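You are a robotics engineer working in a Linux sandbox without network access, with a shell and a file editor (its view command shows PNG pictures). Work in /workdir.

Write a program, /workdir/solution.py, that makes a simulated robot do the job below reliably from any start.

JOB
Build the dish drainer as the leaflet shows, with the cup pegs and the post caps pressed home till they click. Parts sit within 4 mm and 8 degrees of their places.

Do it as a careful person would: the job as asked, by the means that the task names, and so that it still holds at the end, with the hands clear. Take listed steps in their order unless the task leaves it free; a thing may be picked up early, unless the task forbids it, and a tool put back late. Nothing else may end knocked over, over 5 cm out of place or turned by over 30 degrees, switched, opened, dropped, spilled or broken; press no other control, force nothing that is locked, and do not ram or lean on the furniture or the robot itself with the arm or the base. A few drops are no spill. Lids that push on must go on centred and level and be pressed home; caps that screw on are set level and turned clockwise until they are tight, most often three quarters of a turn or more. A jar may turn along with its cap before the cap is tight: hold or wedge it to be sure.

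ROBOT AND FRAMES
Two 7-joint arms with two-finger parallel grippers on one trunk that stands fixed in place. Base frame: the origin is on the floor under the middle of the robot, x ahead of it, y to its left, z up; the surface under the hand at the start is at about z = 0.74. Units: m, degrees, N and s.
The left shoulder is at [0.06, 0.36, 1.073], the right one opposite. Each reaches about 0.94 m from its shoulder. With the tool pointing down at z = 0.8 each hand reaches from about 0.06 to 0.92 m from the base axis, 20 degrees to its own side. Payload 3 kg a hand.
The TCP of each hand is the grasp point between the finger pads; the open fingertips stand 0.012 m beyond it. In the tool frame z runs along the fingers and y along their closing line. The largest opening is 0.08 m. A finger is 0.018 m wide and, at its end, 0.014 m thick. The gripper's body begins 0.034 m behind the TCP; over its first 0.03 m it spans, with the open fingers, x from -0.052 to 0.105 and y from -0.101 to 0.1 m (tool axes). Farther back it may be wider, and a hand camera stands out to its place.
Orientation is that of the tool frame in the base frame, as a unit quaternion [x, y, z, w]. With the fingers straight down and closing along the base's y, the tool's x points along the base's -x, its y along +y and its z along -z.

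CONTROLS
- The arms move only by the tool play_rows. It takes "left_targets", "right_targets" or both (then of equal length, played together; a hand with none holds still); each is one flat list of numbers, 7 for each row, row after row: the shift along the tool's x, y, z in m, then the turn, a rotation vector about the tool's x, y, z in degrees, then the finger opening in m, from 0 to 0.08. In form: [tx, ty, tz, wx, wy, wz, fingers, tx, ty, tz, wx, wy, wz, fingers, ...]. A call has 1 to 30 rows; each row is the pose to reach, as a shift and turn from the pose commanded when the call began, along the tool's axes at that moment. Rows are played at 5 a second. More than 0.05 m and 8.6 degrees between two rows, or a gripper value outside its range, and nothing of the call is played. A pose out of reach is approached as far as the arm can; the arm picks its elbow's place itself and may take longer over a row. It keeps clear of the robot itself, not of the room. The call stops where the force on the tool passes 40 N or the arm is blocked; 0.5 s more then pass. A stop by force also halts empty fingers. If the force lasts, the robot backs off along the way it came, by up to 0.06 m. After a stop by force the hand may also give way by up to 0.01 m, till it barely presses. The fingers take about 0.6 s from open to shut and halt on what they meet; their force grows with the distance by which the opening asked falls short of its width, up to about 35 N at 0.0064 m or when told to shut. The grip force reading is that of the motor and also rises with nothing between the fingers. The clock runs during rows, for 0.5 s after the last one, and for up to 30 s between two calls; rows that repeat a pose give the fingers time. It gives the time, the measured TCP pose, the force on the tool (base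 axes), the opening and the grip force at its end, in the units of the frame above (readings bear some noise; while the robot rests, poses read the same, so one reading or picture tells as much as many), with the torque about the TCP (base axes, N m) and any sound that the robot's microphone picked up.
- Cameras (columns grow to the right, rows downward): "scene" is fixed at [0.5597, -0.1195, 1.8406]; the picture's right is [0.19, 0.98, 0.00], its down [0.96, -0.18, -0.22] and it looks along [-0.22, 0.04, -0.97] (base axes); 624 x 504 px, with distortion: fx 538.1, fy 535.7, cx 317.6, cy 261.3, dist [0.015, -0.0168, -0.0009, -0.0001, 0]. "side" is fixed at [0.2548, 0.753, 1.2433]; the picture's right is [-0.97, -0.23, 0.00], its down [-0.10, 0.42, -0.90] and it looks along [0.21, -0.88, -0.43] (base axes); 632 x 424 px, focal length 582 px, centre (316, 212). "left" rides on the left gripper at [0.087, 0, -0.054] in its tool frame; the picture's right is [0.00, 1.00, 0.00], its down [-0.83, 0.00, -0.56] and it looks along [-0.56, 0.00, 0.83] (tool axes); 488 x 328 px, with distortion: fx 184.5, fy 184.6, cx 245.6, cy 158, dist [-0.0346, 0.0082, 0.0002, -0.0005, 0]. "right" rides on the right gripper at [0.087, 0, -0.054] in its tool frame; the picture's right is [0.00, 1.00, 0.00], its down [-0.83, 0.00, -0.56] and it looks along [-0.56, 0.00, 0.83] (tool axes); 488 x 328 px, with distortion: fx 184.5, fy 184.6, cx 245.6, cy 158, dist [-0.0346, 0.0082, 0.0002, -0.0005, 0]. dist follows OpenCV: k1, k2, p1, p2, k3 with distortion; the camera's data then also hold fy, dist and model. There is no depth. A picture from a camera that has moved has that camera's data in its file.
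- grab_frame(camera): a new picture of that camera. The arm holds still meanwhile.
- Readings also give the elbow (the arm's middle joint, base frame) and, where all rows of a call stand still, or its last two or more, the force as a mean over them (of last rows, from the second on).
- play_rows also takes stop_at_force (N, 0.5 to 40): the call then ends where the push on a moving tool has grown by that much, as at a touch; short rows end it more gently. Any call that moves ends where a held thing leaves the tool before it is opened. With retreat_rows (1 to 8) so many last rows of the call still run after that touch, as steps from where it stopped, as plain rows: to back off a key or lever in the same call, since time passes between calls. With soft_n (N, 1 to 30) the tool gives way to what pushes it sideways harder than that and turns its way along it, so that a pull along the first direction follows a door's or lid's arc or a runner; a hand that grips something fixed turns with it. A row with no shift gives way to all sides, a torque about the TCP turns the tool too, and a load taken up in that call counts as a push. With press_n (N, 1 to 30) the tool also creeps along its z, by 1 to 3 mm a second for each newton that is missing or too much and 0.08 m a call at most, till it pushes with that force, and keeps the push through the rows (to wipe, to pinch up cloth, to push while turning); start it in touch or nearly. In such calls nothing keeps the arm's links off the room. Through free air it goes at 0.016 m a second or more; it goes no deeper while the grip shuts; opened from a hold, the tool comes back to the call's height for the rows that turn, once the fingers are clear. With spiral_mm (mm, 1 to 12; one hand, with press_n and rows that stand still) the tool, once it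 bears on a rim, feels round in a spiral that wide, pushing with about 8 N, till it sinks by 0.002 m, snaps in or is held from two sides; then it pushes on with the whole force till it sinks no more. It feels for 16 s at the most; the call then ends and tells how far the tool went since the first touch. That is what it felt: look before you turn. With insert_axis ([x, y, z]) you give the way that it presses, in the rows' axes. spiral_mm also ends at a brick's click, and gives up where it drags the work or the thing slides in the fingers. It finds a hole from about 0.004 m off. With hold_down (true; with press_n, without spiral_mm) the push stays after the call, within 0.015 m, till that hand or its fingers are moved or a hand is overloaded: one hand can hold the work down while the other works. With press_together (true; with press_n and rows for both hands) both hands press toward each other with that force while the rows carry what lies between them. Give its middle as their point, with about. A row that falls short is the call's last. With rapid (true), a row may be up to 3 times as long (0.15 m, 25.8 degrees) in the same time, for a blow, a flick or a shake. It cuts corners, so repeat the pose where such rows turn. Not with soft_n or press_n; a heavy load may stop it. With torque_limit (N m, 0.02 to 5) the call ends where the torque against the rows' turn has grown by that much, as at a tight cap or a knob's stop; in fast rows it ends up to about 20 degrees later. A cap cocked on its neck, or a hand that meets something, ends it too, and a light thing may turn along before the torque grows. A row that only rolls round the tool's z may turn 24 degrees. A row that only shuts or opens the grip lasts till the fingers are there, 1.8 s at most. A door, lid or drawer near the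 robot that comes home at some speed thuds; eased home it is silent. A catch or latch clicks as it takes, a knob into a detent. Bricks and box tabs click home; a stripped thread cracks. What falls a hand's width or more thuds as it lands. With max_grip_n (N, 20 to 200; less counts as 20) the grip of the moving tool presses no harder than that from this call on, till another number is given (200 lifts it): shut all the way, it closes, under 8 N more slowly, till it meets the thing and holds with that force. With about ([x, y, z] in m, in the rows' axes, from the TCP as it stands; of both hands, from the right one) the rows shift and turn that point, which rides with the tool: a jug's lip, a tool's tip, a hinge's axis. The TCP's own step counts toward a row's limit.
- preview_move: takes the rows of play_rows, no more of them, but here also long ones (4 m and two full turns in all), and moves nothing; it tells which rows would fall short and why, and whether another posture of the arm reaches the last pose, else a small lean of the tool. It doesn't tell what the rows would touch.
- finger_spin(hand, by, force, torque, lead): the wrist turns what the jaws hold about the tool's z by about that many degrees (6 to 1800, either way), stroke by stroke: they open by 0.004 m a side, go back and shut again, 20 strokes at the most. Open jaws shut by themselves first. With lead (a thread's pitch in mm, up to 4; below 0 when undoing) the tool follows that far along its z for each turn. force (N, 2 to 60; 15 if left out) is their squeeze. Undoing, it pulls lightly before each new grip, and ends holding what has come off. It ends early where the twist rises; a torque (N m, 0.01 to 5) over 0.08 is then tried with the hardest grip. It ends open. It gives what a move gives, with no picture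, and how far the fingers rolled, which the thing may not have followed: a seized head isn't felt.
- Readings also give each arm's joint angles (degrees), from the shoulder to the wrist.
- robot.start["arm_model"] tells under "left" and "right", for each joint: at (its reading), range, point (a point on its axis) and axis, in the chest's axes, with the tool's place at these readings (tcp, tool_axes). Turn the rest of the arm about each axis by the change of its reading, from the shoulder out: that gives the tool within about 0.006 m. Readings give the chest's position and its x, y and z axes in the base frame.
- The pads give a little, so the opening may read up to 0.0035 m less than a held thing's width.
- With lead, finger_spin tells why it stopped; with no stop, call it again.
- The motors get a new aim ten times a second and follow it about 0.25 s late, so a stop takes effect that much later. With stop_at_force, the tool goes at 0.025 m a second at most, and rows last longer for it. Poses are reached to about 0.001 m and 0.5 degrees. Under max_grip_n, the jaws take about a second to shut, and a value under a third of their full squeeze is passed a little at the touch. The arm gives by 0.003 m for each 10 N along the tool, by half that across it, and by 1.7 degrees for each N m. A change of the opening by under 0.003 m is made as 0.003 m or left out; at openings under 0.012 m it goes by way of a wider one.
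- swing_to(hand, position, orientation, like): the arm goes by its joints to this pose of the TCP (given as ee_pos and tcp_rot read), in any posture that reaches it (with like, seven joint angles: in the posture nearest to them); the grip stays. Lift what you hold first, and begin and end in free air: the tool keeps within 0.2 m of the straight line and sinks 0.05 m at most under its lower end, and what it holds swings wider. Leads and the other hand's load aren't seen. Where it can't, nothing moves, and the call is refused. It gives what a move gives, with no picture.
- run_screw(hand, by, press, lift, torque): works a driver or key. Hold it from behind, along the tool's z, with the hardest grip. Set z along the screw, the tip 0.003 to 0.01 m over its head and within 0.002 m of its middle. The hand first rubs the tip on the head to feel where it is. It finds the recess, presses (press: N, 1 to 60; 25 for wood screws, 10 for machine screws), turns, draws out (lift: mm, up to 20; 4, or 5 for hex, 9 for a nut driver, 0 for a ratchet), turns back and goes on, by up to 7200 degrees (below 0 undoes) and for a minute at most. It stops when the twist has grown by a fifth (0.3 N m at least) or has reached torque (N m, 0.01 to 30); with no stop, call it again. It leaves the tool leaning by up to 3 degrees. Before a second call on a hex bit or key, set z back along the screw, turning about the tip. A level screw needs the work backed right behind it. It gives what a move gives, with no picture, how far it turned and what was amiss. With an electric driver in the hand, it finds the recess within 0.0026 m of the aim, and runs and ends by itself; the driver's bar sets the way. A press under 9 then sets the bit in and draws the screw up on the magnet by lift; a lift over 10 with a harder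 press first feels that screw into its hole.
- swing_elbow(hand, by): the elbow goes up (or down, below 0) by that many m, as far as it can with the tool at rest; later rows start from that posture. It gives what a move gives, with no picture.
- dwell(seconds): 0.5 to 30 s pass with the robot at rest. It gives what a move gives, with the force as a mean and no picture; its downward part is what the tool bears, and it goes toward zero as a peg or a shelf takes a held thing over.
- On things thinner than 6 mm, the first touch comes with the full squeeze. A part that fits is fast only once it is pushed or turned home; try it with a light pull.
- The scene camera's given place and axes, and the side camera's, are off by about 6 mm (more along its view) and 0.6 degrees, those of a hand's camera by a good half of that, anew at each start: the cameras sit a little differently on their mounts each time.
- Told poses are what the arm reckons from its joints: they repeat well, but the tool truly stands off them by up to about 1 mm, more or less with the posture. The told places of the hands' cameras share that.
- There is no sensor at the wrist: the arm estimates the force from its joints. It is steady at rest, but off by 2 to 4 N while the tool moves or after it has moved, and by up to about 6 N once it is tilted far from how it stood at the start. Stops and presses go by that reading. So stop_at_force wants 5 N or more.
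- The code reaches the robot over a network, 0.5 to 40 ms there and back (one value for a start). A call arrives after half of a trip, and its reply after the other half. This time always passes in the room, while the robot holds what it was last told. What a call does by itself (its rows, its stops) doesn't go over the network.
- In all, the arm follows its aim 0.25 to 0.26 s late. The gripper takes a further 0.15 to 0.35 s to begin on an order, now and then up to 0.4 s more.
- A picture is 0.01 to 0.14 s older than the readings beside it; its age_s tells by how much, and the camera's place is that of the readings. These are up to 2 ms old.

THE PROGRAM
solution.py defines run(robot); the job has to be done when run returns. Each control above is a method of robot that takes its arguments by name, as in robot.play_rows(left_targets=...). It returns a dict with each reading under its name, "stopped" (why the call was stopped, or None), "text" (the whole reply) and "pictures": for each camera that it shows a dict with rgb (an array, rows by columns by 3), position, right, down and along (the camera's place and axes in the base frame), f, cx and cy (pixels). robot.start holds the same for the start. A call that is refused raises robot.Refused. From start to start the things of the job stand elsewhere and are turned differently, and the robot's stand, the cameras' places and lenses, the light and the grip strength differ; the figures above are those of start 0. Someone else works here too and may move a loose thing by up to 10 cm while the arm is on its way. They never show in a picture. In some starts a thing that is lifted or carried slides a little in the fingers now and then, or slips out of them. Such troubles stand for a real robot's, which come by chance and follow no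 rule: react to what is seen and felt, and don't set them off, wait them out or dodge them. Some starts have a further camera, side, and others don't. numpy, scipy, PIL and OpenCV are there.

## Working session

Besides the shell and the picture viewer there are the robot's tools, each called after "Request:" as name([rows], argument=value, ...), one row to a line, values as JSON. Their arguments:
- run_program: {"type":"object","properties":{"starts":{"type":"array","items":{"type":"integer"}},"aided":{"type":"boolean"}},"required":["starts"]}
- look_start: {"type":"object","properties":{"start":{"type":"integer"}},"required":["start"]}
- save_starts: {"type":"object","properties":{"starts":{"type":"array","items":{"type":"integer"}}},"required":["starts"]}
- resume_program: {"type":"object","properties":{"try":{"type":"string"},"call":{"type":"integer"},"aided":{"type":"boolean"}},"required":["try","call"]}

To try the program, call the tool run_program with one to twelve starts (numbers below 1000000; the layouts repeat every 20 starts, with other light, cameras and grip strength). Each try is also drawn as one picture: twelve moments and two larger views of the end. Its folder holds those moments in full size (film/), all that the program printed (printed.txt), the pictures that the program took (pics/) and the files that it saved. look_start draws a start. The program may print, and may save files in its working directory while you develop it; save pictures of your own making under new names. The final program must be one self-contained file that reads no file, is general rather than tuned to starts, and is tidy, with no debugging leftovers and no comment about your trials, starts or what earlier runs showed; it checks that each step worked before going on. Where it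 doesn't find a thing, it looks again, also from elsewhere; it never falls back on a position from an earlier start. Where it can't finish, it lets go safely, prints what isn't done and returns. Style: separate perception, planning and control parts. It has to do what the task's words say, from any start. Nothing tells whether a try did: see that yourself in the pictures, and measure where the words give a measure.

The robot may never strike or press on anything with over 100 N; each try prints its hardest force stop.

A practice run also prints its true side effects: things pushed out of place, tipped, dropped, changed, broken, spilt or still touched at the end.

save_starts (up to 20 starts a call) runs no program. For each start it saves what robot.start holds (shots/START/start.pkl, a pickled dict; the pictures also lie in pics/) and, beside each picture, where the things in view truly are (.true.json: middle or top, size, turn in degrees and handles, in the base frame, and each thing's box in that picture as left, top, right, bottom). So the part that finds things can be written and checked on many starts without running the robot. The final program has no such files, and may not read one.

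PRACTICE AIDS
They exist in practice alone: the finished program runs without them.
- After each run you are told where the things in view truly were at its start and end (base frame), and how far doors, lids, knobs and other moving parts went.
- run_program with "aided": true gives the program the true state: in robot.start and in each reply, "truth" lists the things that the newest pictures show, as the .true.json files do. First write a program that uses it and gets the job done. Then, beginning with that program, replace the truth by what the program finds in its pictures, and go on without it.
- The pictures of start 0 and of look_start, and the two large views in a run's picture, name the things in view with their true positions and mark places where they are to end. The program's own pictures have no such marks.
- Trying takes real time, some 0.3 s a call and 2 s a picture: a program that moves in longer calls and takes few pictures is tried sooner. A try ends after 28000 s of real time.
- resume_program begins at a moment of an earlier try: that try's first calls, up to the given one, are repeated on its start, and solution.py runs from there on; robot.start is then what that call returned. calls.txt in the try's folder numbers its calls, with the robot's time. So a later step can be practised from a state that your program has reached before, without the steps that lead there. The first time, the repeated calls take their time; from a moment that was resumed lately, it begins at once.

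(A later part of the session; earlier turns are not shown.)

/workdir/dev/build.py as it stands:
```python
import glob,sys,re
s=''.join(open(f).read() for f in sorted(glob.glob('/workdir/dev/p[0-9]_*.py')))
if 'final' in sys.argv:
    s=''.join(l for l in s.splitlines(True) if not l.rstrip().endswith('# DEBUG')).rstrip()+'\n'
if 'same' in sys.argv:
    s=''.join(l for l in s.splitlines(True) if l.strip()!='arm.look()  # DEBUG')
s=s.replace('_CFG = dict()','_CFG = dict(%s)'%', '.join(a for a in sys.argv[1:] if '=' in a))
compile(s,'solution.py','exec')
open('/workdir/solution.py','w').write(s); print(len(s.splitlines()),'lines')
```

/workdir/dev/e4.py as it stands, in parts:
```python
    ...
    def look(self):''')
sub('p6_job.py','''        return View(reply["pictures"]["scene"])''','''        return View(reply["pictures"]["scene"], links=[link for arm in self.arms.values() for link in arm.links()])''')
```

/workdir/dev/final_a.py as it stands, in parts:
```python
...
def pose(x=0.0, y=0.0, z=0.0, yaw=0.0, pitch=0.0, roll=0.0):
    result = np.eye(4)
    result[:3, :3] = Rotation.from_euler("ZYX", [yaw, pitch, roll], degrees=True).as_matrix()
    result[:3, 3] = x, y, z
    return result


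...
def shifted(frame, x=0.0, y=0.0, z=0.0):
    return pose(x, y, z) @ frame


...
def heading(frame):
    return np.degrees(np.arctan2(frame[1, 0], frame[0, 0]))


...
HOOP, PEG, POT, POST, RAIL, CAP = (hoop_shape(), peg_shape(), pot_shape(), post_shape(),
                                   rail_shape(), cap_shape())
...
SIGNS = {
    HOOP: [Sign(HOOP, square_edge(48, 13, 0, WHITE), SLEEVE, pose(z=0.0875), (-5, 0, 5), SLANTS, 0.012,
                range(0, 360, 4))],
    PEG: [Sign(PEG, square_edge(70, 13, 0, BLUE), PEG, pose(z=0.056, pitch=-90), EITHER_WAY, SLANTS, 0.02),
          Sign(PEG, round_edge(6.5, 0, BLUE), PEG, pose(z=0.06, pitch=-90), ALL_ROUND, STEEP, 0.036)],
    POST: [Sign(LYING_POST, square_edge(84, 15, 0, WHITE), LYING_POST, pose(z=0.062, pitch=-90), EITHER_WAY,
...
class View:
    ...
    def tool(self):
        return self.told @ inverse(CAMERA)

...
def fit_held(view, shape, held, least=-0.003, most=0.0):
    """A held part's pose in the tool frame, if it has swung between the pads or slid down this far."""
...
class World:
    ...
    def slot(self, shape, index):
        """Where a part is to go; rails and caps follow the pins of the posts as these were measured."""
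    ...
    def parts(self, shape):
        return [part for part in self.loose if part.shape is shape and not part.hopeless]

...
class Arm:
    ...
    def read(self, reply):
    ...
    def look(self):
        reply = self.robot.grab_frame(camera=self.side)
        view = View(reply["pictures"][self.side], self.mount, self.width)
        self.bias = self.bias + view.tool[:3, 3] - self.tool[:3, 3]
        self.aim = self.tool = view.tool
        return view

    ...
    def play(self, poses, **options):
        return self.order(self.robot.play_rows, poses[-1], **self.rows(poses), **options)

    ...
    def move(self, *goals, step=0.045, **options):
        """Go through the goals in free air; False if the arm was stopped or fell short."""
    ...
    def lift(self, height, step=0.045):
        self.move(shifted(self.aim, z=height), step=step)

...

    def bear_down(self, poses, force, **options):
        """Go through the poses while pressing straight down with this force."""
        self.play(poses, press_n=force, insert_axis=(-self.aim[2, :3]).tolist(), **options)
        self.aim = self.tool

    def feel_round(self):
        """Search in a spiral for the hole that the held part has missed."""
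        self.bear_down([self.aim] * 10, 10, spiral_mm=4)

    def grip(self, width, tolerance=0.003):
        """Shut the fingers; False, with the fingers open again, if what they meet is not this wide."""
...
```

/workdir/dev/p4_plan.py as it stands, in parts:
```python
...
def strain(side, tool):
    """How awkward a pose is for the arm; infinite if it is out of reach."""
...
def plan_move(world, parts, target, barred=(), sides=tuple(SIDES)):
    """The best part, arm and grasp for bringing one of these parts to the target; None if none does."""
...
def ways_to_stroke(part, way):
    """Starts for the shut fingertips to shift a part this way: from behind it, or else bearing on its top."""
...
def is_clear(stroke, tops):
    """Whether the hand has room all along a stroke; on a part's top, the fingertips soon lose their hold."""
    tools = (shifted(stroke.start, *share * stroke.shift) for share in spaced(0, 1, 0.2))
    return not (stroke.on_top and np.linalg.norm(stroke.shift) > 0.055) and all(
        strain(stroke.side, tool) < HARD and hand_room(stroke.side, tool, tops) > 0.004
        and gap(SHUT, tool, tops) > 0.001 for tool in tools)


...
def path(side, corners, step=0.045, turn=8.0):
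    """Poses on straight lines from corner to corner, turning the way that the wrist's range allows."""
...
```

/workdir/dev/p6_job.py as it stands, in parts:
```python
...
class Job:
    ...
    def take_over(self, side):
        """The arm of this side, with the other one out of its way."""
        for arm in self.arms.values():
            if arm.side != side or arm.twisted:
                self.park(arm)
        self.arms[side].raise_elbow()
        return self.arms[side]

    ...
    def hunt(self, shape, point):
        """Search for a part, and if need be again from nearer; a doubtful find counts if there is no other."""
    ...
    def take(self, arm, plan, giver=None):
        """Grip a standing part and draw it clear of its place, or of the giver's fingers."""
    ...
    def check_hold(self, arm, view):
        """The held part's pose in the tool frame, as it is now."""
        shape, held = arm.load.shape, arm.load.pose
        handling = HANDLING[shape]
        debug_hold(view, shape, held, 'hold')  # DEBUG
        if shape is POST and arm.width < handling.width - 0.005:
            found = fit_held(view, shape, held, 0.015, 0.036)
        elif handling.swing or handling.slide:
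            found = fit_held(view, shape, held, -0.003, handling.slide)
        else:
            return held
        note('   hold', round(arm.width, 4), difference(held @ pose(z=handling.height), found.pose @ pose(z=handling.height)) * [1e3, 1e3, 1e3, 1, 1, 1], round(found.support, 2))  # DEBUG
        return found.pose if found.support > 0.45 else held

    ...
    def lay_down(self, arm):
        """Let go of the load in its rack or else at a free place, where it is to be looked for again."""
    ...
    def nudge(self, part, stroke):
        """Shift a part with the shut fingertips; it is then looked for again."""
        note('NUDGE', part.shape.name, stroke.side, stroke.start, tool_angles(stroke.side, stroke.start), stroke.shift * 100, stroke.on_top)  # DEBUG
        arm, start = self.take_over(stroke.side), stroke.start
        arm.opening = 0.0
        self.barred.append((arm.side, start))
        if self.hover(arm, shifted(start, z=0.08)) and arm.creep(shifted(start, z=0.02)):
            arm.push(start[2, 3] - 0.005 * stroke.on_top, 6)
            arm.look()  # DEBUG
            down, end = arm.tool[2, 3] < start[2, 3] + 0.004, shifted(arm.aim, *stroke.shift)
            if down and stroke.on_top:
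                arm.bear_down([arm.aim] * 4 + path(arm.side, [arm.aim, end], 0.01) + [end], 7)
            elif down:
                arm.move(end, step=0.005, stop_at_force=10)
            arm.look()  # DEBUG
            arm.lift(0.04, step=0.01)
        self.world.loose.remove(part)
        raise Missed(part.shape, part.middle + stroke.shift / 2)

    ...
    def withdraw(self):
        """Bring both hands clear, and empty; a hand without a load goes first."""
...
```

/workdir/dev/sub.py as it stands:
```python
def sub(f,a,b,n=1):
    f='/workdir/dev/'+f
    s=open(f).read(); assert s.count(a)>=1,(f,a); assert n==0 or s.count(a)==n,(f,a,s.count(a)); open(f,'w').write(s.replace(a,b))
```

```bash
cd /workdir/dev; cat > /tmp/e3.py <<'E'
from sub import sub
sub('p6_job.py', "found = fit_held(view, shape, held, 0.015, 0.036)", "found = fit_held(view, shape, held, 0.015, 0.044)")
sub('p6_job.py', """            down, end = arm.tool[2, 3] < start[2, 3] + 0.004, shifted(arm.aim, *stroke.shift)
            if down and stroke.on_top:
                arm.bear_down([arm.aim] * 4 + path(arm.side, [arm.aim, end], 0.01) + [end], 7)
            elif down:
                arm.move(end, step=0.005, stop_at_force=10)
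""", """            if arm.tool[2, 3] < start[2, 3] + 0.004:
                down = shifted(arm.aim, z=-0.003 * stroke.on_top)
                arm.move(down, shifted(down, *stroke.shift), step=0.005, stop_at_force=20 if stroke.on_top else 10)
""")
E
PYTHONPATH=. python3 /tmp/e3.py
cat > x5.py <<'E'
def xp(job):
    w=job.world
    post=w.parts(POST)[0]
    plan=plan_move(w,[post],w.slot(POST,1))
    arm=job.take_over(plan.side); job.take(arm,plan); arm.origin=None; job.lay_down(arm)
    job.hunt(*job.missed.pop())
    part=[p for p in w.parts(POST) if p.fallen][0]
    def true():
        arm.lift(0.08); arm.look()
        t=min((t for t in _LAST['truth'][-1] if t['name']==POST.name),key=lambda t:np.linalg.norm(part.middle-t['centre']))
        return np.array(t['centre']),t['yaw']
    last,_=true()
    for turn in (0,180,45,225,90):
        way=pose(yaw=heading(part.pose@SIGNS[POST][0].spine)+turn)[:3,0]
        tops=w.tops(part)
        ss=sorted((s for s in ways_to_stroke(part,way) if s.on_top),key=lambda s:s.cost+strain(s.side,s.start))
        s=next((s for s in (s._replace(shift=0.04*way) for s in ss) if is_clear(s,tops)),None)
        if s is None: print(turn,'none'); continue
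        try: job.nudge(part,s)
        except Missed: pass
        arm=job.arms[s.side]
        now,yaw=true(); print(turn,s.shift.round(3),(now-last).round(3),yaw)
        part.pose=shifted(part.pose,*(now-last)); last=now; w.loose.append(part)
    job.withdraw()
E
python3 - <<'E'
s=open('/workdir/dev/xp.py').read()
E
python3 xp.py 043_start78 30 x5.py
```

```text
2605 lines
call 66
```

Request:
resume_program(try="043_start78", call=66, aided=true)

```text
start 78: the program ran to its end; ended at 324 s after 87 calls; force stops 0; side effects: none; picture: runs/049_start78/film.png
truly, at the start (base frame, m): drainer base middle [0.611, -0.055, 0.755], turned -90.0 degrees; plate hoop middle [0.616, -0.301, 0.791], turned -90.0 degrees; corner post middle [0.636, 0.319, 0.809], turned -90.0 degrees; plate hoop middle [0.616, -0.347, 0.791], turned -90.0 degrees; corner post middle [0.636, 0.273, 0.809], turned -90.0 degrees; plate hoop middle [0.616, -0.393, 0.791], turned -90.0 degrees; corner post middle [0.636, 0.227, 0.809], turned -90.0 degrees; plate hoop middle [0.616, -0.439, 0.791], turned -90.0 degrees; corner post middle [0.636, 0.181, 0.809], turned -90.0 degrees; cutlery pot middle [0.404, -0.297, 0.79], turned 27.0 degrees; side rail middle [0.386, -0.065, 0.747], turned -92.0 degrees; cutlery pot middle [0.44, -0.421, 0.79], turned 116.0 degrees; side rail middle [0.469, -0.012, 0.747], turned -94.0 degrees; cup peg middle [0.566, 0.319, 0.792], turned -90.0 degrees; post cap middle [0.748, 0.237, 0.749], turned -161.0 degrees; cup peg middle [0.566, 0.273, 0.792], turned -90.0 degrees
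truly, at the end (base frame, m): drainer base middle [0.611, -0.055, 0.755], turned -90.0 degrees; plate hoop middle [0.616, -0.301, 0.791], turned -90.0 degrees; corner post middle [0.636, 0.319, 0.809], turned -90.0 degrees; plate hoop middle [0.616, -0.347, 0.791], turned -90.0 degrees; corner post middle [0.636, 0.273, 0.809], turned -90.0 degrees; plate hoop middle [0.616, -0.393, 0.791], turned -90.0 degrees; corner post middle [0.636, 0.227, 0.809], turned -90.0 degrees; plate hoop middle [0.616, -0.439, 0.791], turned -90.0 degrees; corner post middle [0.453, -0.014, 0.748], turned 179.0 degrees; cutlery pot middle [0.404, -0.297, 0.79], turned 27.0 degrees; side rail middle [0.386, -0.065, 0.747], turned -92.0 degrees; cutlery pot middle [0.44, -0.421, 0.79], turned 116.0 degrees; side rail middle [0.496, -0.013, 0.747], turned -91.0 degrees; cup peg middle [0.566, 0.319, 0.792], turned -90.0 degrees; post cap middle [0.748, 0.237, 0.749], turned -161.0 degrees; cup peg middle [0.566, 0.273, 0.792], turned -90.0 degrees
0 [ 0.001 -0.04  -0.   ] [-0.001 -0.04   0.   ] -179.0
180 [-0.001  0.04   0.   ] [0.001 0.004 0.   ] -179.0
45 [ 0.029 -0.028 -0.   ] [ 0.022 -0.026  0.   ] 179.0
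225 [-0.029  0.028  0.   ] [-0.018  0.027  0.   ] 179.0
90 [0.04  0.001 0.   ] [0.012 0.001 0.   ] 179.0
```

```bash
cd /workdir; cp dev/final_a.py solution.py; grep -A4 NUDGE runs/049_start78/log.txt | cut -c1-200
```

```text
315 NUDGE corner post right (0.4375 0.0223 0.7686 -179.0) [1.01 -0 -0] [0.07 -4 -0] True
315    elbow left 0.046 [-17 -19 -26 135 -9 62 -38]
315    elbow right -0.025 [-29 -18 -15 136 -5 61 -41]
315    ! right [] stopped in row 11 (right hand): F (0.4375 0.0231 0.7680 -179.1) [-0.9 1.2 0.8]
315    push 0.7636 (0.4375 0.0231 0.7680 -179.1) [-0.9 1.2 0.8]
318 NUDGE corner post right (0.4365 -0.0177 0.7686 -179.0) [1.01 -0 -0] [-0.07 4 0] True
318    elbow right -0.061 [-3 16 44 135 -19 35 54]
318    ! right [] stopped in row 11 (right hand): F (0.4366 -0.0180 0.7678 -179.1) [-1 1 0.9]
318    push 0.7636 (0.4366 -0.0180 0.7678 -179.1) [-1 1 0.9]
319    ! right [] stopped in row 4 (right hand): F (0.4376 -0.0153 0.7680 -179.0) [-0.9 2.3 1.9]
321 NUDGE corner post left (0.4377 -0.0244 0.7687 136.0) [-44 -0 0] [2.88 -2.78 -0] True
321    elbow right -0.025 [-30 -18 -14 135 -5 62 -41]
321    elbow left 0.046 [-17 -19 -26 135 -9 62 -38]
321    ! left [] stopped in row 11 (left hand): F (0.4364 -0.0240 0.7679 135.7) [-0.3 0.9 -2.6]
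321    push 0.7637 (0.4364 -0.0240 0.7679 135.7) [-0.3 0.9 -2.6]
324 NUDGE corner post left (0.4597 -0.0504 0.7687 136.0) [-44 -0 0] [-2.88 2.78 0] True
324    elbow left 0.042 [24 22 22 121 -13 39 10]
324    ! left [] stopped in row 11 (left hand): F (0.4602 -0.0508 0.7681 136.1) [0.4 0.5 -1.3]
324    push 0.7637 (0.4602 -0.0508 0.7681 136.1) [0.4 0.5 -1.3]
327 NUDGE corner post right (0.4417 -0.0234 0.7687 -179.0) [1.01 -0 -0] [4 0.07 0] True
327    elbow left 0.047 [-16 -19 -27 135 -9 62 -37]
327    elbow right -0.025 [-30 -18 -14 135 -5 62 -41]
327    ! right [] stopped in row 11 (right hand): F (0.4435 -0.0234 0.7680 -179.2) [-0.3 1.3 0.8]
327    push 0.7637 (0.4435 -0.0234 0.7680 -179.2) [-0.3 1.3 0.8]
```

```bash
cd /workdir/dev; cat > /tmp/e4.py <<'E'
from sub import sub
sub('p6_job.py', "z=-0.003 * stroke.on_top)", "z=-0.0025 * stroke.on_top)")
sub('p5_control.py', '''    def bear_down(self, poses, force, **options):
        """Go through the poses while pressing straight down with this force."""
        self.play(poses, press_n=force, insert_axis=(-self.aim[2, :3]).tolist(), **options)
        self.aim = self.tool

    def feel_round(self):
        """Search in a spiral for the hole that the held part has missed."""
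        self.bear_down([self.aim] * 10, 10, spiral_mm=4)
''', '''    def feel_round(self):
        """Search in a spiral, pressing straight down, for the hole that the held part has missed."""
        self.play([self.aim] * 10, press_n=10, insert_axis=(-self.aim[2, :3]).tolist(), spiral_mm=4)
        self.aim = self.tool
''')
E
PYTHONPATH=. python3 /tmp/e4.py; python3 build.py final; python3 lint.py; cp ../solution.py final_b.py; diff final_a.py final_b.py; sed -n 200,352p p1_models.py; sed -n 1,100p p2_perception.py
```

```text
2497 lines
UNUSED def run
[] 119275
1888,1892d1887
<     def bear_down(self, poses, force, **options):
<         """Go through the poses while pressing straight down with this force."""
<         self.play(poses, press_n=force, insert_axis=(-self.aim[2, :3]).tolist(), **options)
<         self.aim = self.tool
< 
1894,1895c1889,1891
<         """Search in a spiral for the hole that the held part has missed."""
<         self.bear_down([self.aim] * 10, 10, spiral_mm=4)
---
>         """Search in a spiral, pressing straight down, for the hole that the held part has missed."""
>         self.play([self.aim] * 10, press_n=10, insert_axis=(-self.aim[2, :3]).tolist(), spiral_mm=4)
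>         self.aim = self.tool
2221c2217
<             found = fit_held(view, shape, held, 0.015, 0.036)
---
>             found = fit_held(view, shape, held, 0.015, 0.044)
2391,2395c2387,2389
<             down, end = arm.tool[2, 3] < start[2, 3] + 0.004, shifted(arm.aim, *stroke.shift)
<             if down and stroke.on_top:
<                 arm.bear_down([arm.aim] * 4 + path(arm.side, [arm.aim, end], 0.01) + [end], 7)
<             elif down:
<                 arm.move(end, step=0.005, stop_at_force=10)
---
>             if arm.tool[2, 3] < start[2, 3] + 0.004:
>                 down = shifted(arm.aim, z=-0.0025 * stroke.on_top)
>                 arm.move(down, shifted(down, *stroke.shift), step=0.005, stop_at_force=20 if stroke.on_top else 10)

def cap_shape():
    body = turned((11.5, 0), (11.5, 15.5), (8.7, 18))
    layers = [round_edge(5.3, 0, DARK), Contour(body, BLACK, step=1.5)]
    return Shape("post cap", [body], layers, mark=round_edge(12.5, 10, BLACK))


def rack_shape():
    plate = block(110, 176, 18)
    return Shape("rack", [plate], [Contour(plate, GREY, step=2)], square_edge(110, 176, 18, GREY), 180)


def leaflet_shape():
    """The card that is propped up behind the base, with its origin in the middle of its lower edge."""
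    lean = pose(pitch=-62)
    face = carry(lean, lattice(spaced(0, 0.307, 0.008), spaced(-0.212, 0.212, 0.008), [0]))
    outline = polygon_edge(carry(lean, lattice((0, 0.307), (-0.212, 0.212), [0])[[0, 1, 3, 2]]), WHITE, 0.006)
    foot = chosen(outline, outline.points[:, 2] < MM)
    return Shape("leaflet", [face], [outline], foot._replace(inward=0 * foot.inward + (1, 0, 0)), 360)


def stocked_rack(*kinds):
    """A rack with its parts in it, to be recognised as a whole."""
    layers = []
    for kind in kinds:
        for place, layer in itertools.product(IN_RACK[kind], kind.layers):
            if isinstance(layer, Wire):
                layers.append(layer._replace(line=carry(place, layer.line[4::2])))
            elif isinstance(layer, Contour) and layer.highest > 18:
                layers.append(layer._replace(solid=carry(place, layer.solid), lowest=max(layer.lowest, 18), step=4))
    return Shape("stocked rack", RACK.solids, layers + RACK.layers, RACK.mark, 360)


BASE, RACK, LEAFLET = base_shape(), rack_shape(), leaflet_shape()
HOOP, PEG, POT, POST, RAIL, CAP = (hoop_shape(), peg_shape(), pot_shape(), post_shape(),
                                   rail_shape(), cap_shape())

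# Where the parts stand in their racks, and where the leaflet wants them on the base.
RACK_ROW = (-69, -23, 23, 69)
IN_RACK = {HOOP: places([0], RACK_ROW, 4), PEG: places([-35], RACK_ROW, 4),
           POST: places([35], RACK_ROW, 4)}
ON_BASE = {HOOP: places([0], (140, 106, 72, 38), 10), PEG: places((38, -38), (-62, -4), 10.7),
           POT: places((34, -34), [-126], 10), POST: places((82, -82), (-165, 165), 11),
           RAIL: places((82, -82), [0], 115), CAP: places((82, -82), (-165, 165), 129)}

# How a part is held and fitted.
#   height, width, yaw: the TCP's height over its foot, its width there, and the tool's yaw on it
#   swing, slide: how far the hand's camera can follow it, should it swing or slide down between the pads
#   entry: how deep it goes into or over its seat
#   margin: how high the hand may end with the part yet seated; None where only a click tells
Handling = namedtuple("Handling", "height width yaw swing slide entry margin")
HANDLING = {HOOP: Handling(0.084, 0.013, 0, 15, 0, 0.018, 0.013),
            PEG: Handling(0.079, 0.013, 0, 0, 0, 0.015, None),
            POT: Handling(0.083, 0.054, 0, 0, 0.024, 0.011, 0.005),
            POST: Handling(0.101, 0.016, 0, 0, 0, 0.019, 0.014),
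            RAIL: Handling(0.0145, 0.019, 90, 6, 0.01, 0.026, 0.005),
            CAP: Handling(0.0145, 0.023, 0, 0, 0, 0.012, None)}


def restyled(shape, *layers):
    """The same part with other edges."""
    return Shape(shape.name, shape.solids, layers, symmetry=shape.symmetry)


def pot_ends():
    arcs = []
    for z, way in ((0, 1), (100, -1)):
        ring = round_edge(27, z, WHITE)
        arcs.append(chosen(ring._replace(inward=0 * ring.inward + (0, 0, way)), ring.points[:, 0] < -0.012))
    return joined(arcs)


# A hoop from close by, and metal parts as they mirror the light when they lie with their -x side up.
HELD_HOOP = restyled(HOOP, Contour(HOOP.solids[0], LIGHT, step=30),
                     *hoop_wires((2, 14, 26, 36, 45, 53, 60, 65), spaced(0, 60, 4), False))
SLEEVE = restyled(HOOP, Contour(HOOP.solids[0], WHITE, step=1.5))
LYING_POST = restyled(POST, Contour(turned((7.1, 19), (7.1, 104)), WHITE, step=3),
                      Contour(turned((3.3, 104), (3.3, 128), (2.2, 130)), WHITE, 106, step=1),
                      Contour(turned((3, 0), (3.7, 1.5), (3.7, 19)), WHITE, -1, 17, 1))
LYING_POT = restyled(POT, pot_ends(), Contour(turned((25.5, 0), (25.5, 100)), WHITE, 4, 96, 5))

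# A cap on something as dark as itself.
DIM_CAP = restyled(CAP, round_edge(5.3, 0, DARK), round_edge(8.7, 18, ANY), Contour(CAP.solids[0], ANY, step=1.5))

# How a fallen part is sought: by a level outline (the mark) of a stretch of its body (the core).
#   spine: that stretch's middle on the part, with x along it
#   turns, tilts, slide, spins, rise: how the spine may differ from the mark that was found
Sign = namedtuple("Sign", "model mark core spine turns tilts slide spins rise",
                  defaults=([0], [0], 0.002, [0], 0.0025))
EITHER_WAY, SLANTS = (-4, 0, 4, 176, 180, 184), spaced(-56, 56, 7)
ALL_ROUND, STEEP = range(0, 360, 20), (-90, -82, -74, -66, -59, 90)
SIGNS = {
    HOOP: [Sign(HOOP, square_edge(48, 13, 0, WHITE), SLEEVE, pose(z=0.0875), (-5, 0, 5), SLANTS, 0.012,
                range(0, 360, 4))],
    PEG: [Sign(PEG, square_edge(70, 13, 0, BLUE), PEG, pose(z=0.056, pitch=-90), EITHER_WAY, SLANTS, 0.02),
          Sign(PEG, round_edge(6.5, 0, BLUE), PEG, pose(z=0.06, pitch=-90), ALL_ROUND, STEEP, 0.036)],
    POST: [Sign(LYING_POST, square_edge(84, 15, 0, WHITE), LYING_POST, pose(z=0.062, pitch=-90), EITHER_WAY,
                SLANTS, 0.03),
           Sign(POST, round_edge(7.9, 0, WHITE), POST, pose(z=0.104, pitch=-90), ALL_ROUND, STEEP, 0.016)],
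    POT: [Sign(LYING_POT, square_edge(100, 46, 0, WHITE), LYING_POT, pose(-0.015, 0, 0.05, pitch=-90),
               (-8, -4, 0, 4, 8), SLANTS, 0.006, [0], 0.015),
          Sign(POT, round_edge(27, 0, WHITE), POT, pose(z=0.1), ALL_ROUND, (0, 9, 17, 25), 0.004),
          Sign(POT, round_edge(27, 0, WHITE), POT, pose(roll=180))],
    RAIL: [Sign(RAIL, square_edge(354, 17, 0, WHITE), RAIL, pose(z=0.007, yaw=90), (-1.5, 0, 1.5), SLANTS / 3, 0.03,
                range(-75, 91, 15))],
    CAP: [Sign(model, round_edge(12, 0, BLACK), model, pose(z=0.009, pitch=-90), ALL_ROUND,
               (-90, -20, 0, 20, 90), 0.007, [0], 0.005) for model in (CAP, DIM_CAP)]}

# Where a fallen part can be gripped: a frame with x along the handle. A flat handle is gripped along
# its y only. A grip on a spare handle leaves room for the other hand to take the part over.
Handle = namedtuple("Handle", "frame width spare flat", defaults=(False, False))


def rod(heights, width, x=0):
    return [Handle(pose(x * MM, 0, z * MM, pitch=-90), width * MM, 12 < z <= 42) for z in heights]


HANDLES = {HOOP: rod((14, 28, 42, 56), 6, -42) + rod((14, 28, 42, 56), 6, 42) + [Handle(pose(z=0.0875), 0.013)],
           PEG: rod([3], 8) + rod((30, 38, 55, 72, 91), 13),
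           POST: rod([5], 8) + rod((29, 42, 60, 78, 95), 16) + rod([120], 7.2),
           POT: rod((14, 28, 40, 55, 70, 85), 54),
           RAIL: [Handle(pose(0, y * MM, 7 * MM, 90, 0, roll), width * MM, abs(y) > 120, True)
                  for y in (-125, -60, 0, 60, 125) for roll, width in ((0, 19), (90, 14))],
           CAP: rod([9], 23)}
ORDER = (HOOP, PEG, POT, POST, RAIL, CAP)
TABLE = 0.74

# The tool pointing down, and its camera's nominal place on it.
DOWN = pose(pitch=180)
CAMERA = pose(0.0866, 0, -0.0538, pitch=-34.23) @ pose(yaw=90)


# The hand as boxes (lowest and highest corner) in the tool frame: body, bracket, camera and wrist.
HAND = np.array([[(-34, -103, -130), (34, 103, -34)], [(-52, -40, -130), (0, 40, -34)],
                 [(0, -26, -110), (106, 26, -34)], [(-60, -60, -300), (60, 60, -110)]]) * MM


def finger_boxes(opening):
    half = opening / 2 / MM
    boxes = []
    for width, inner, outer, low, high in ((9, 0, 14.5, -7, 12), (9, 1, 17, -11, -7), (9, 2, 20, -16, -11),
                                           (11, 7, 23, -21, -16), (11, 7, 26, -34, -21)):
        boxes += [[(-width, half + inner, low), (width, half + outer, high)],
                  [(-width, -half - outer, low), (width, -half - inner, high)]]
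    return np.array(boxes) * MM


def hand_shape(opening, step):
    boxes = np.r_[HAND, finger_boxes(opening)]
    return Shape("hand", [lattice(*(spaced(*ends, step) for ends in box.T)) for box in boxes], [])


HAND_POINTS, SHUT = hand_shape(0.04, 0.025).points, finger_boxes(0)

# ---------------------------------------------------------------------------
# Perception
# ---------------------------------------------------------------------------

Fit = namedtuple("Fit", "pose support count")

# How far a thing may be off a guess: its shift in m and its turn in degrees.
FLAT = np.array([0.02, 0.02, 1e-5, 1e-3, 1e-3, 10.0])
ROUND = np.array([0.02, 0.02, 1e-5, 1e-3, 1e-3, 1e-3])
LOOSE = np.array([0.02, 0.02, 0.006, 0.7, 0.7, 5.0])
SEATED = np.array([0.001, 0.001, 0.0005, 2.0, 2.0, 1.0])
GAMMA = 2.2
TABLE_AREA = (0.14, 0.96, -0.82, 0.58)
CELL = 0.01
LYING_HEIGHTS, PERCHED_HEIGHTS = spaced(0.005, 0.04, 0.004), spaced(0.047, 0.14, 0.008)


class View:
    """A picture with its camera. Its own fingers, at this opening, and the links of the arms hide some of it."""

    def __init__(self, picture, mount=np.eye(4), opening=None, links=()):
        axes = np.column_stack([picture["right"], picture["down"], picture["along"]])
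        self.told = np.eye(4)
        self.told[:3, :3] = Rotation.from_matrix(axes).as_matrix()
        self.told[:3, 3] = picture["position"]
        self.rgb = picture["rgb"].astype(np.float32)
        self.light = (self.rgb / 255) ** GAMMA
        self.size = np.array(self.rgb.shape[1::-1])
        self.focal = np.array([picture["f"], picture.get("fy", picture["f"])])
        self.centre = np.array([picture["cx"], picture["cy"]])
        self.distortion = picture.get("dist", np.zeros(5))
        self.opening, self.links = opening, links
        self.remount(mount)

    def remount(self, mount):
        self.frame = self.told @ mount
        self.eye = self.frame[:3, 3]
        self.free = np.zeros(self.rgb.shape[:2], np.uint8)
        self.free[4:-4, 4:-4] = 1
        for link in self.links:
            self.paint(self.free, link, 0)
        if self.opening is not None:
            palm = np.array([[-0.02, -0.1, -0.04], [0.019, 0.1, -0.034]])
            for box in [*finger_boxes(self.opening), palm]:
                self.paint(self.free, carry(self.tool, list(itertools.product(*box.T))), 0)

    def align(self, seen, place):
        """Move the camera so that a thing, which it saw at one pose, shows at the other."""
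        self.remount(inverse(self.told) @ place @ inverse(seen) @ self.frame)

    @property
    def tool(self):
        return self.told @ inverse(CAMERA)

    def project(self, points, frame=None):
        frame = self.frame if frame is None else frame
        local = (points - frame[:3, 3]) @ frame[:3, :3]
        flat = np.clip(local[..., :2] / np.maximum(local[..., 2:], 1e-4), -3, 3)
        x, y = flat[..., 0], flat[..., 1]
        k1, k2, p1, p2, k3 = self.distortion
        r2 = np.minimum(x * x + y * y, 4)
        gain = 1 + r2 * (k1 + r2 * (k2 + r2 * k3))
        bent = np.stack([x * gain + 2 * p1 * x * y + p2 * (r2 + 2 * x * x),
                         y * gain + p1 * (r2 + 2 * y * y) + 2 * p2 * x * y], -1)
        return bent * self.focal + self.centre

    def depth(self, points):
        return (points - self.eye) @ self.frame[:3, 2]

    def merit(self, points):
        """How well it shows the ground at these points: pixels to a mm, less for a slanting look."""
        rays = self.eye - points
        distance = np.linalg.norm(rays, axis=-1)
        return self.focal[0] * MM / distance * (rays[..., 2] / distance) ** 3

    def paint(self, image, solid, value):
        """Fill the outline of a convex solid, with a small margin."""
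        solid = solid[self.depth(solid) > 0.005]
        if len(solid):
            hull = cv2.convexHull(np.round(self.project(solid)).astype(np.int32))
            cv2.fillConvexPoly(image, hull, value)
            cv2.polylines(image, [hull], True, value, 3)

    def cover(self, solids):
        """For each pixel, the depth of the nearest of these solids."""
        nearest = np.where(self.free, np.inf, -np.inf).astype(np.float32)
        for solid in solids:
            layer = np.full(nearest.shape, np.inf, np.float32)
            self.paint(layer, solid, float(self.depth(solid).min()))
            np.minimum(nearest, layer, out=nearest)
        return nearest

    def sees(self, points, cover):
        pixels = np.clip(np.round(self.project(points)), 0, self.size - 1).astype(int)
        depth = self.depth(points)
        return (depth > 0.02) & (cover[pixels[:, 1], pixels[:, 0]] > depth - 0.01)

    def sample(self, pixels, image=None):
        image = self.rgb if image is None else image
```

```bash
cd /workdir/dev; sed -n 240,404p p2_perception.py
```

```text
    return found._replace(pose=inverse(view.tool) @ found.pose)


def table_grid(step, z, area=TABLE_AREA):
    x0, x1, y0, y1 = area
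    return np.stack(np.broadcast_arrays(np.arange(x0, x1, step)[:, None], np.arange(y0, y1, step), z), -1)


def cells(points, step=CELL):
    """The indices of these points in the table's grid."""
    first, last = np.array(TABLE_AREA[::2]), np.array(TABLE_AREA[1::2]) - step
    return tuple(np.round((np.clip(points[:, :2], first, last) - first) / step).astype(int).T)


def slope_map(views, masks, grid, cue):
    """Which way, and how clearly, the cue rises at the points of a level grid."""
    slopes, weights = 0, 1e-5
    for view, mask in zip(views, masks):
        pixels = view.project(grid)
        valid = cv2.erode(view.sample(pixels, mask), np.ones((3, 3))) * (view.depth(grid) > 0.02)
        weight = valid * view.merit(grid) ** 2
        colours = cv2.GaussianBlur(view.sample(pixels), (0, 0), 0.6)
        slope = np.stack(np.gradient(colours @ CUES[cue]))
        slopes = slopes + slope * weight / (np.linalg.norm(slope, axis=0) + 2 + 0.04 * colours.mean(-1))
        weights = weights + weight
    return (slopes / weights).astype(np.float32)


def spot(views, mark, heights, most, area=TABLE_AREA, solids=()):
    """Level poses at which a mark shows, the clearest first; what the solids hide is left out."""
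    radii = np.linalg.norm(mark.points[:, :2], axis=1)
    step = 0.004 if radii.max() > 0.1 else 0.002
    half, signs = int(radii.max() / step) + 2, np.where(mark.cue == mark.cue[0], 1, -1)[:, None]
    kernels = {}
    for turn in np.arange(-90, 90, max(2, 0.15 / radii.max())) if np.ptp(radii) > 0.005 else [0]:
        taps = np.round(carry(pose(yaw=turn), mark.points)[:, :2] / step).astype(int) + half
        kernels[turn] = np.zeros((2 * half + 1, 2 * half + 1, 2), np.float32)
        np.add.at(kernels[turn], tuple(taps.T), (carry(pose(yaw=turn), mark.inward) * signs)[:, :2] / len(taps))
    masks = [(view.cover(solids) == np.inf).astype(np.uint8) for view in views]
    ground = table_grid(step, TABLE, area)
    best, levels_and_turns = np.full(ground.shape[:2], -np.inf), np.zeros((*ground.shape[:2], 2))
    for height in heights:
        slopes = slope_map(views, masks, ground + (0, 0, height), mark.cue[0])
        for turn, kernel in kernels.items():
            score = sum(cv2.filter2D(slopes[k], -1, kernel[..., k], borderType=cv2.BORDER_CONSTANT) for k in (0, 1))
            levels_and_turns[score > best] = TABLE + height, turn
            np.maximum(best, score, out=best)
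    rows, columns = np.nonzero((best > 0.15) & (best >= cv2.dilate(best, np.ones((9, 9)))))
    order = np.argsort(-best[rows, columns])[:most]
    if _LAST.get('v'): print(np.round(best[rows, columns][order], 2))  # DEBUG
    return [pose(*ground[i, j, :2], *levels_and_turns[i, j]) for i, j in zip(rows[order], columns[order])]


def spot_standing(views, shape, most):
    """Rough poses of a thing that stands on the table."""
    return [at_height(place, TABLE) for place in spot(views, shape.mark, [shape.mark.points[0, 2]], most)]


def fit_fallen(views, model, guess, solids):
    """Refine the pose of a part that may lie in any way."""
    spread = np.array([0.003, 0.003, 0.003, 4, 4, 4 if model.symmetry else 1e-3])
    return fit(views, model, guess, spread, solids, pivot=model.height / 2)


def holes_near_foot(views, covers, place):
    """Whether a lying pot has been taken the wrong way round: its band of holes is nearer to the rim."""
    lead = 0
    for view, cover in zip(views, covers):
        for x, y, _ in circle(27, 0, count=72)[26:47]:
            lines = carry(place, [[(x, y, z) for z in spaced(low, low + 0.016, MM)] for low in (0.008, 0.076)])
            if view.sees(lines.reshape(-1, 3), cover).all():
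                foot, rim = np.log(view.sample(view.project(lines)).mean(-1).clip(0) + 10).std(1)
                lead += np.tanh(20 * (foot - rim))
    return lead > 0


def follow_sign(views, sign, mark, solids):
    """Fit a fallen part, starting from the pose at which its mark showed."""
    solids = [solid for solid in solids if solid[:, 2].max() > mark[2, 3] + 0.005]
    covers, spine = [view.cover(solids) for view in views], mark
    fine = np.array([-2.5, 0, 2.5]) * np.ptp(sign.tilts) / 112
    for model, angles, slide, rise in ((sign.core, (sign.turns, sign.tilts, [0]), sign.slide, sign.rise),
                                       (sign.core, (fine / 2, fine, [0]), 0.003, 0.0025),
                                       (sign.model, ([0], [0], sign.spins), 0.001, 0.0025)):
        guesses = [spine @ pose(0, 0, 0, *turn) @ inverse(sign.spine) for turn in lattice(*angles)]
        shifts = lattice(spaced(-slide, slide, 0.002), (-0.5, 0, 0.5), spaced(-rise, rise, 0.0025)) * (1, rise, 1)
        spine = scan(views, covers, model, guesses, shifts @ sign.spine[:3, :3].T) @ sign.spine
    found = fit_fallen(views, sign.model, spine @ inverse(sign.spine), solids)
    if sign.model is LYING_POT and holes_near_foot(views, covers, found.pose):
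        return found._replace(pose=found.pose @ about(POT.height / 2, pose(roll=180)))
    return found


def find_base(view, support=0.55):
    guesses = [guess @ pose(yaw=turn) for guess in spot_standing([view], BASE, 2) for turn in (0, 180)]
    variants = nudges((-1.5, 0, 1.5), (-0.008, 0, 0.008))
    fits = [fit([view], BASE, guess, LOOSE, (), 0.012, variants) for guess in guesses]
    best = max(fits, key=lambda found: found.support * found.count, default=None)
    return best.pose if best and best.support > support else None


def calibrate(views, base):
    """The camera's true seat on its hand and the base's pose, from several views; None if they disagree."""
    spread = np.r_[[0.004] * 3, [0.5] * 3, 0.02, 0.02, 0.003, 1e-3, 1e-3, 10, [0.0003] * 3 * len(views)]
    values = np.zeros(len(spread))
    for radius, variants in ((0.014, nudges((-1, 0, 1), spaced(-0.012, 0.012, 0.006))), (0.004, nudges())):
        place = base @ twist(values[6:12])
        singles = [fit([view], BASE, place, LOOSE, (), radius, variants) for view in views]
        bar = max(0.4, 0.75 * max(single.support for single in singles))
        matches = [(view, *match(view, BASE, single.pose, view.cover(()), 1.25)[:3])
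                   for view, single in zip(views, singles) if single.support > bar]
        if len(matches) < 3:
            return None

        def residuals(vector):
            mount, place = twist(vector[:6]), base @ twist(vector[6:12])
            return np.concatenate([
                ((view.project(carry(place, points) + slack, view.told @ mount) - found) * normals).sum(1)
                for (view, points, normals, found), slack in zip(matches, vector[12:].reshape(-1, 3))])

        for _ in range(4):
            values = adjust(residuals, values, spread)
        for view in views:
            view.remount(twist(values[:6]))
    if np.abs(values[12:]).max() > 0.0015:
        return None
    return twist(values[:6]), base @ twist(values[6:12])


def wood_mask(view, base):
    """Which pixels show the table's wood: its hue is learnt round the base, and grey on the base."""
    logs = np.log(cv2.GaussianBlur(view.rgb, (0, 0), 1.0) + 6)
    hue = logs[..., 0] - logs[..., 2]
    cover, learnt = view.cover(()), []
    for ring in (square_edge(270, 420, 0, ANY), square_edge(140, 300, 8, ANY)):
        points = carry(base, ring.points)
        points = points[view.sees(points, cover)]
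        if len(points) < 20:
            return None
        learnt.append(view.sample(view.project(points)[None], hue))
    wood, grey = np.percentile(learnt[0], 70), np.median(learnt[1])
    return cv2.medianBlur((hue > grey + 0.6 * (wood - grey)).astype(np.uint8), 3) * view.free


def map_table(views, base):
    """The table's outline, and how high something may stand on each cell of its grid.

    Space is empty wherever some camera sees wood through it.
    """
    masks = [(view, mask) for view in views if (mask := wood_mask(view, base)) is not None]
    heights = np.zeros(table_grid(CELL, 0).shape[:2])
    standing = np.ones(heights.shape, bool)
    for height in np.arange(0, 0.3, CELL):
        grid = table_grid(CELL, TABLE + height)
        empty = np.any([(view.sample(view.project(grid), mask) > 0) & (view.depth(grid) > 0.02)
                        for view, mask in masks], 0)
        if height == 0:
            _, labels, sizes, _ = cv2.connectedComponentsWithStats(empty.astype(np.uint8), connectivity=4)
            top = labels == 1 + sizes[1:, cv2.CC_STAT_AREA].argmax()
            hull = cv2.convexHull(np.argwhere(top)[:, ::-1].astype(np.int32))
            inside = cv2.fillConvexPoly(np.zeros(heights.shape, np.uint8), hull, 1)
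            standing &= cv2.erode(inside, np.ones((5, 5))) > 0
        standing &= ~empty
        heights[standing] = height + CELL
    return inside > 0, heights
```

```bash
cd /workdir && cmp solution.py dev/final_b.py && echo same && python3 dev/lint.py; wc -l solution.py; ls
```

```text
same
UNUSED def run
[] 119275
2497 solution.py
dev
pics
runs
shots
solution.py
start0
truth.py
```

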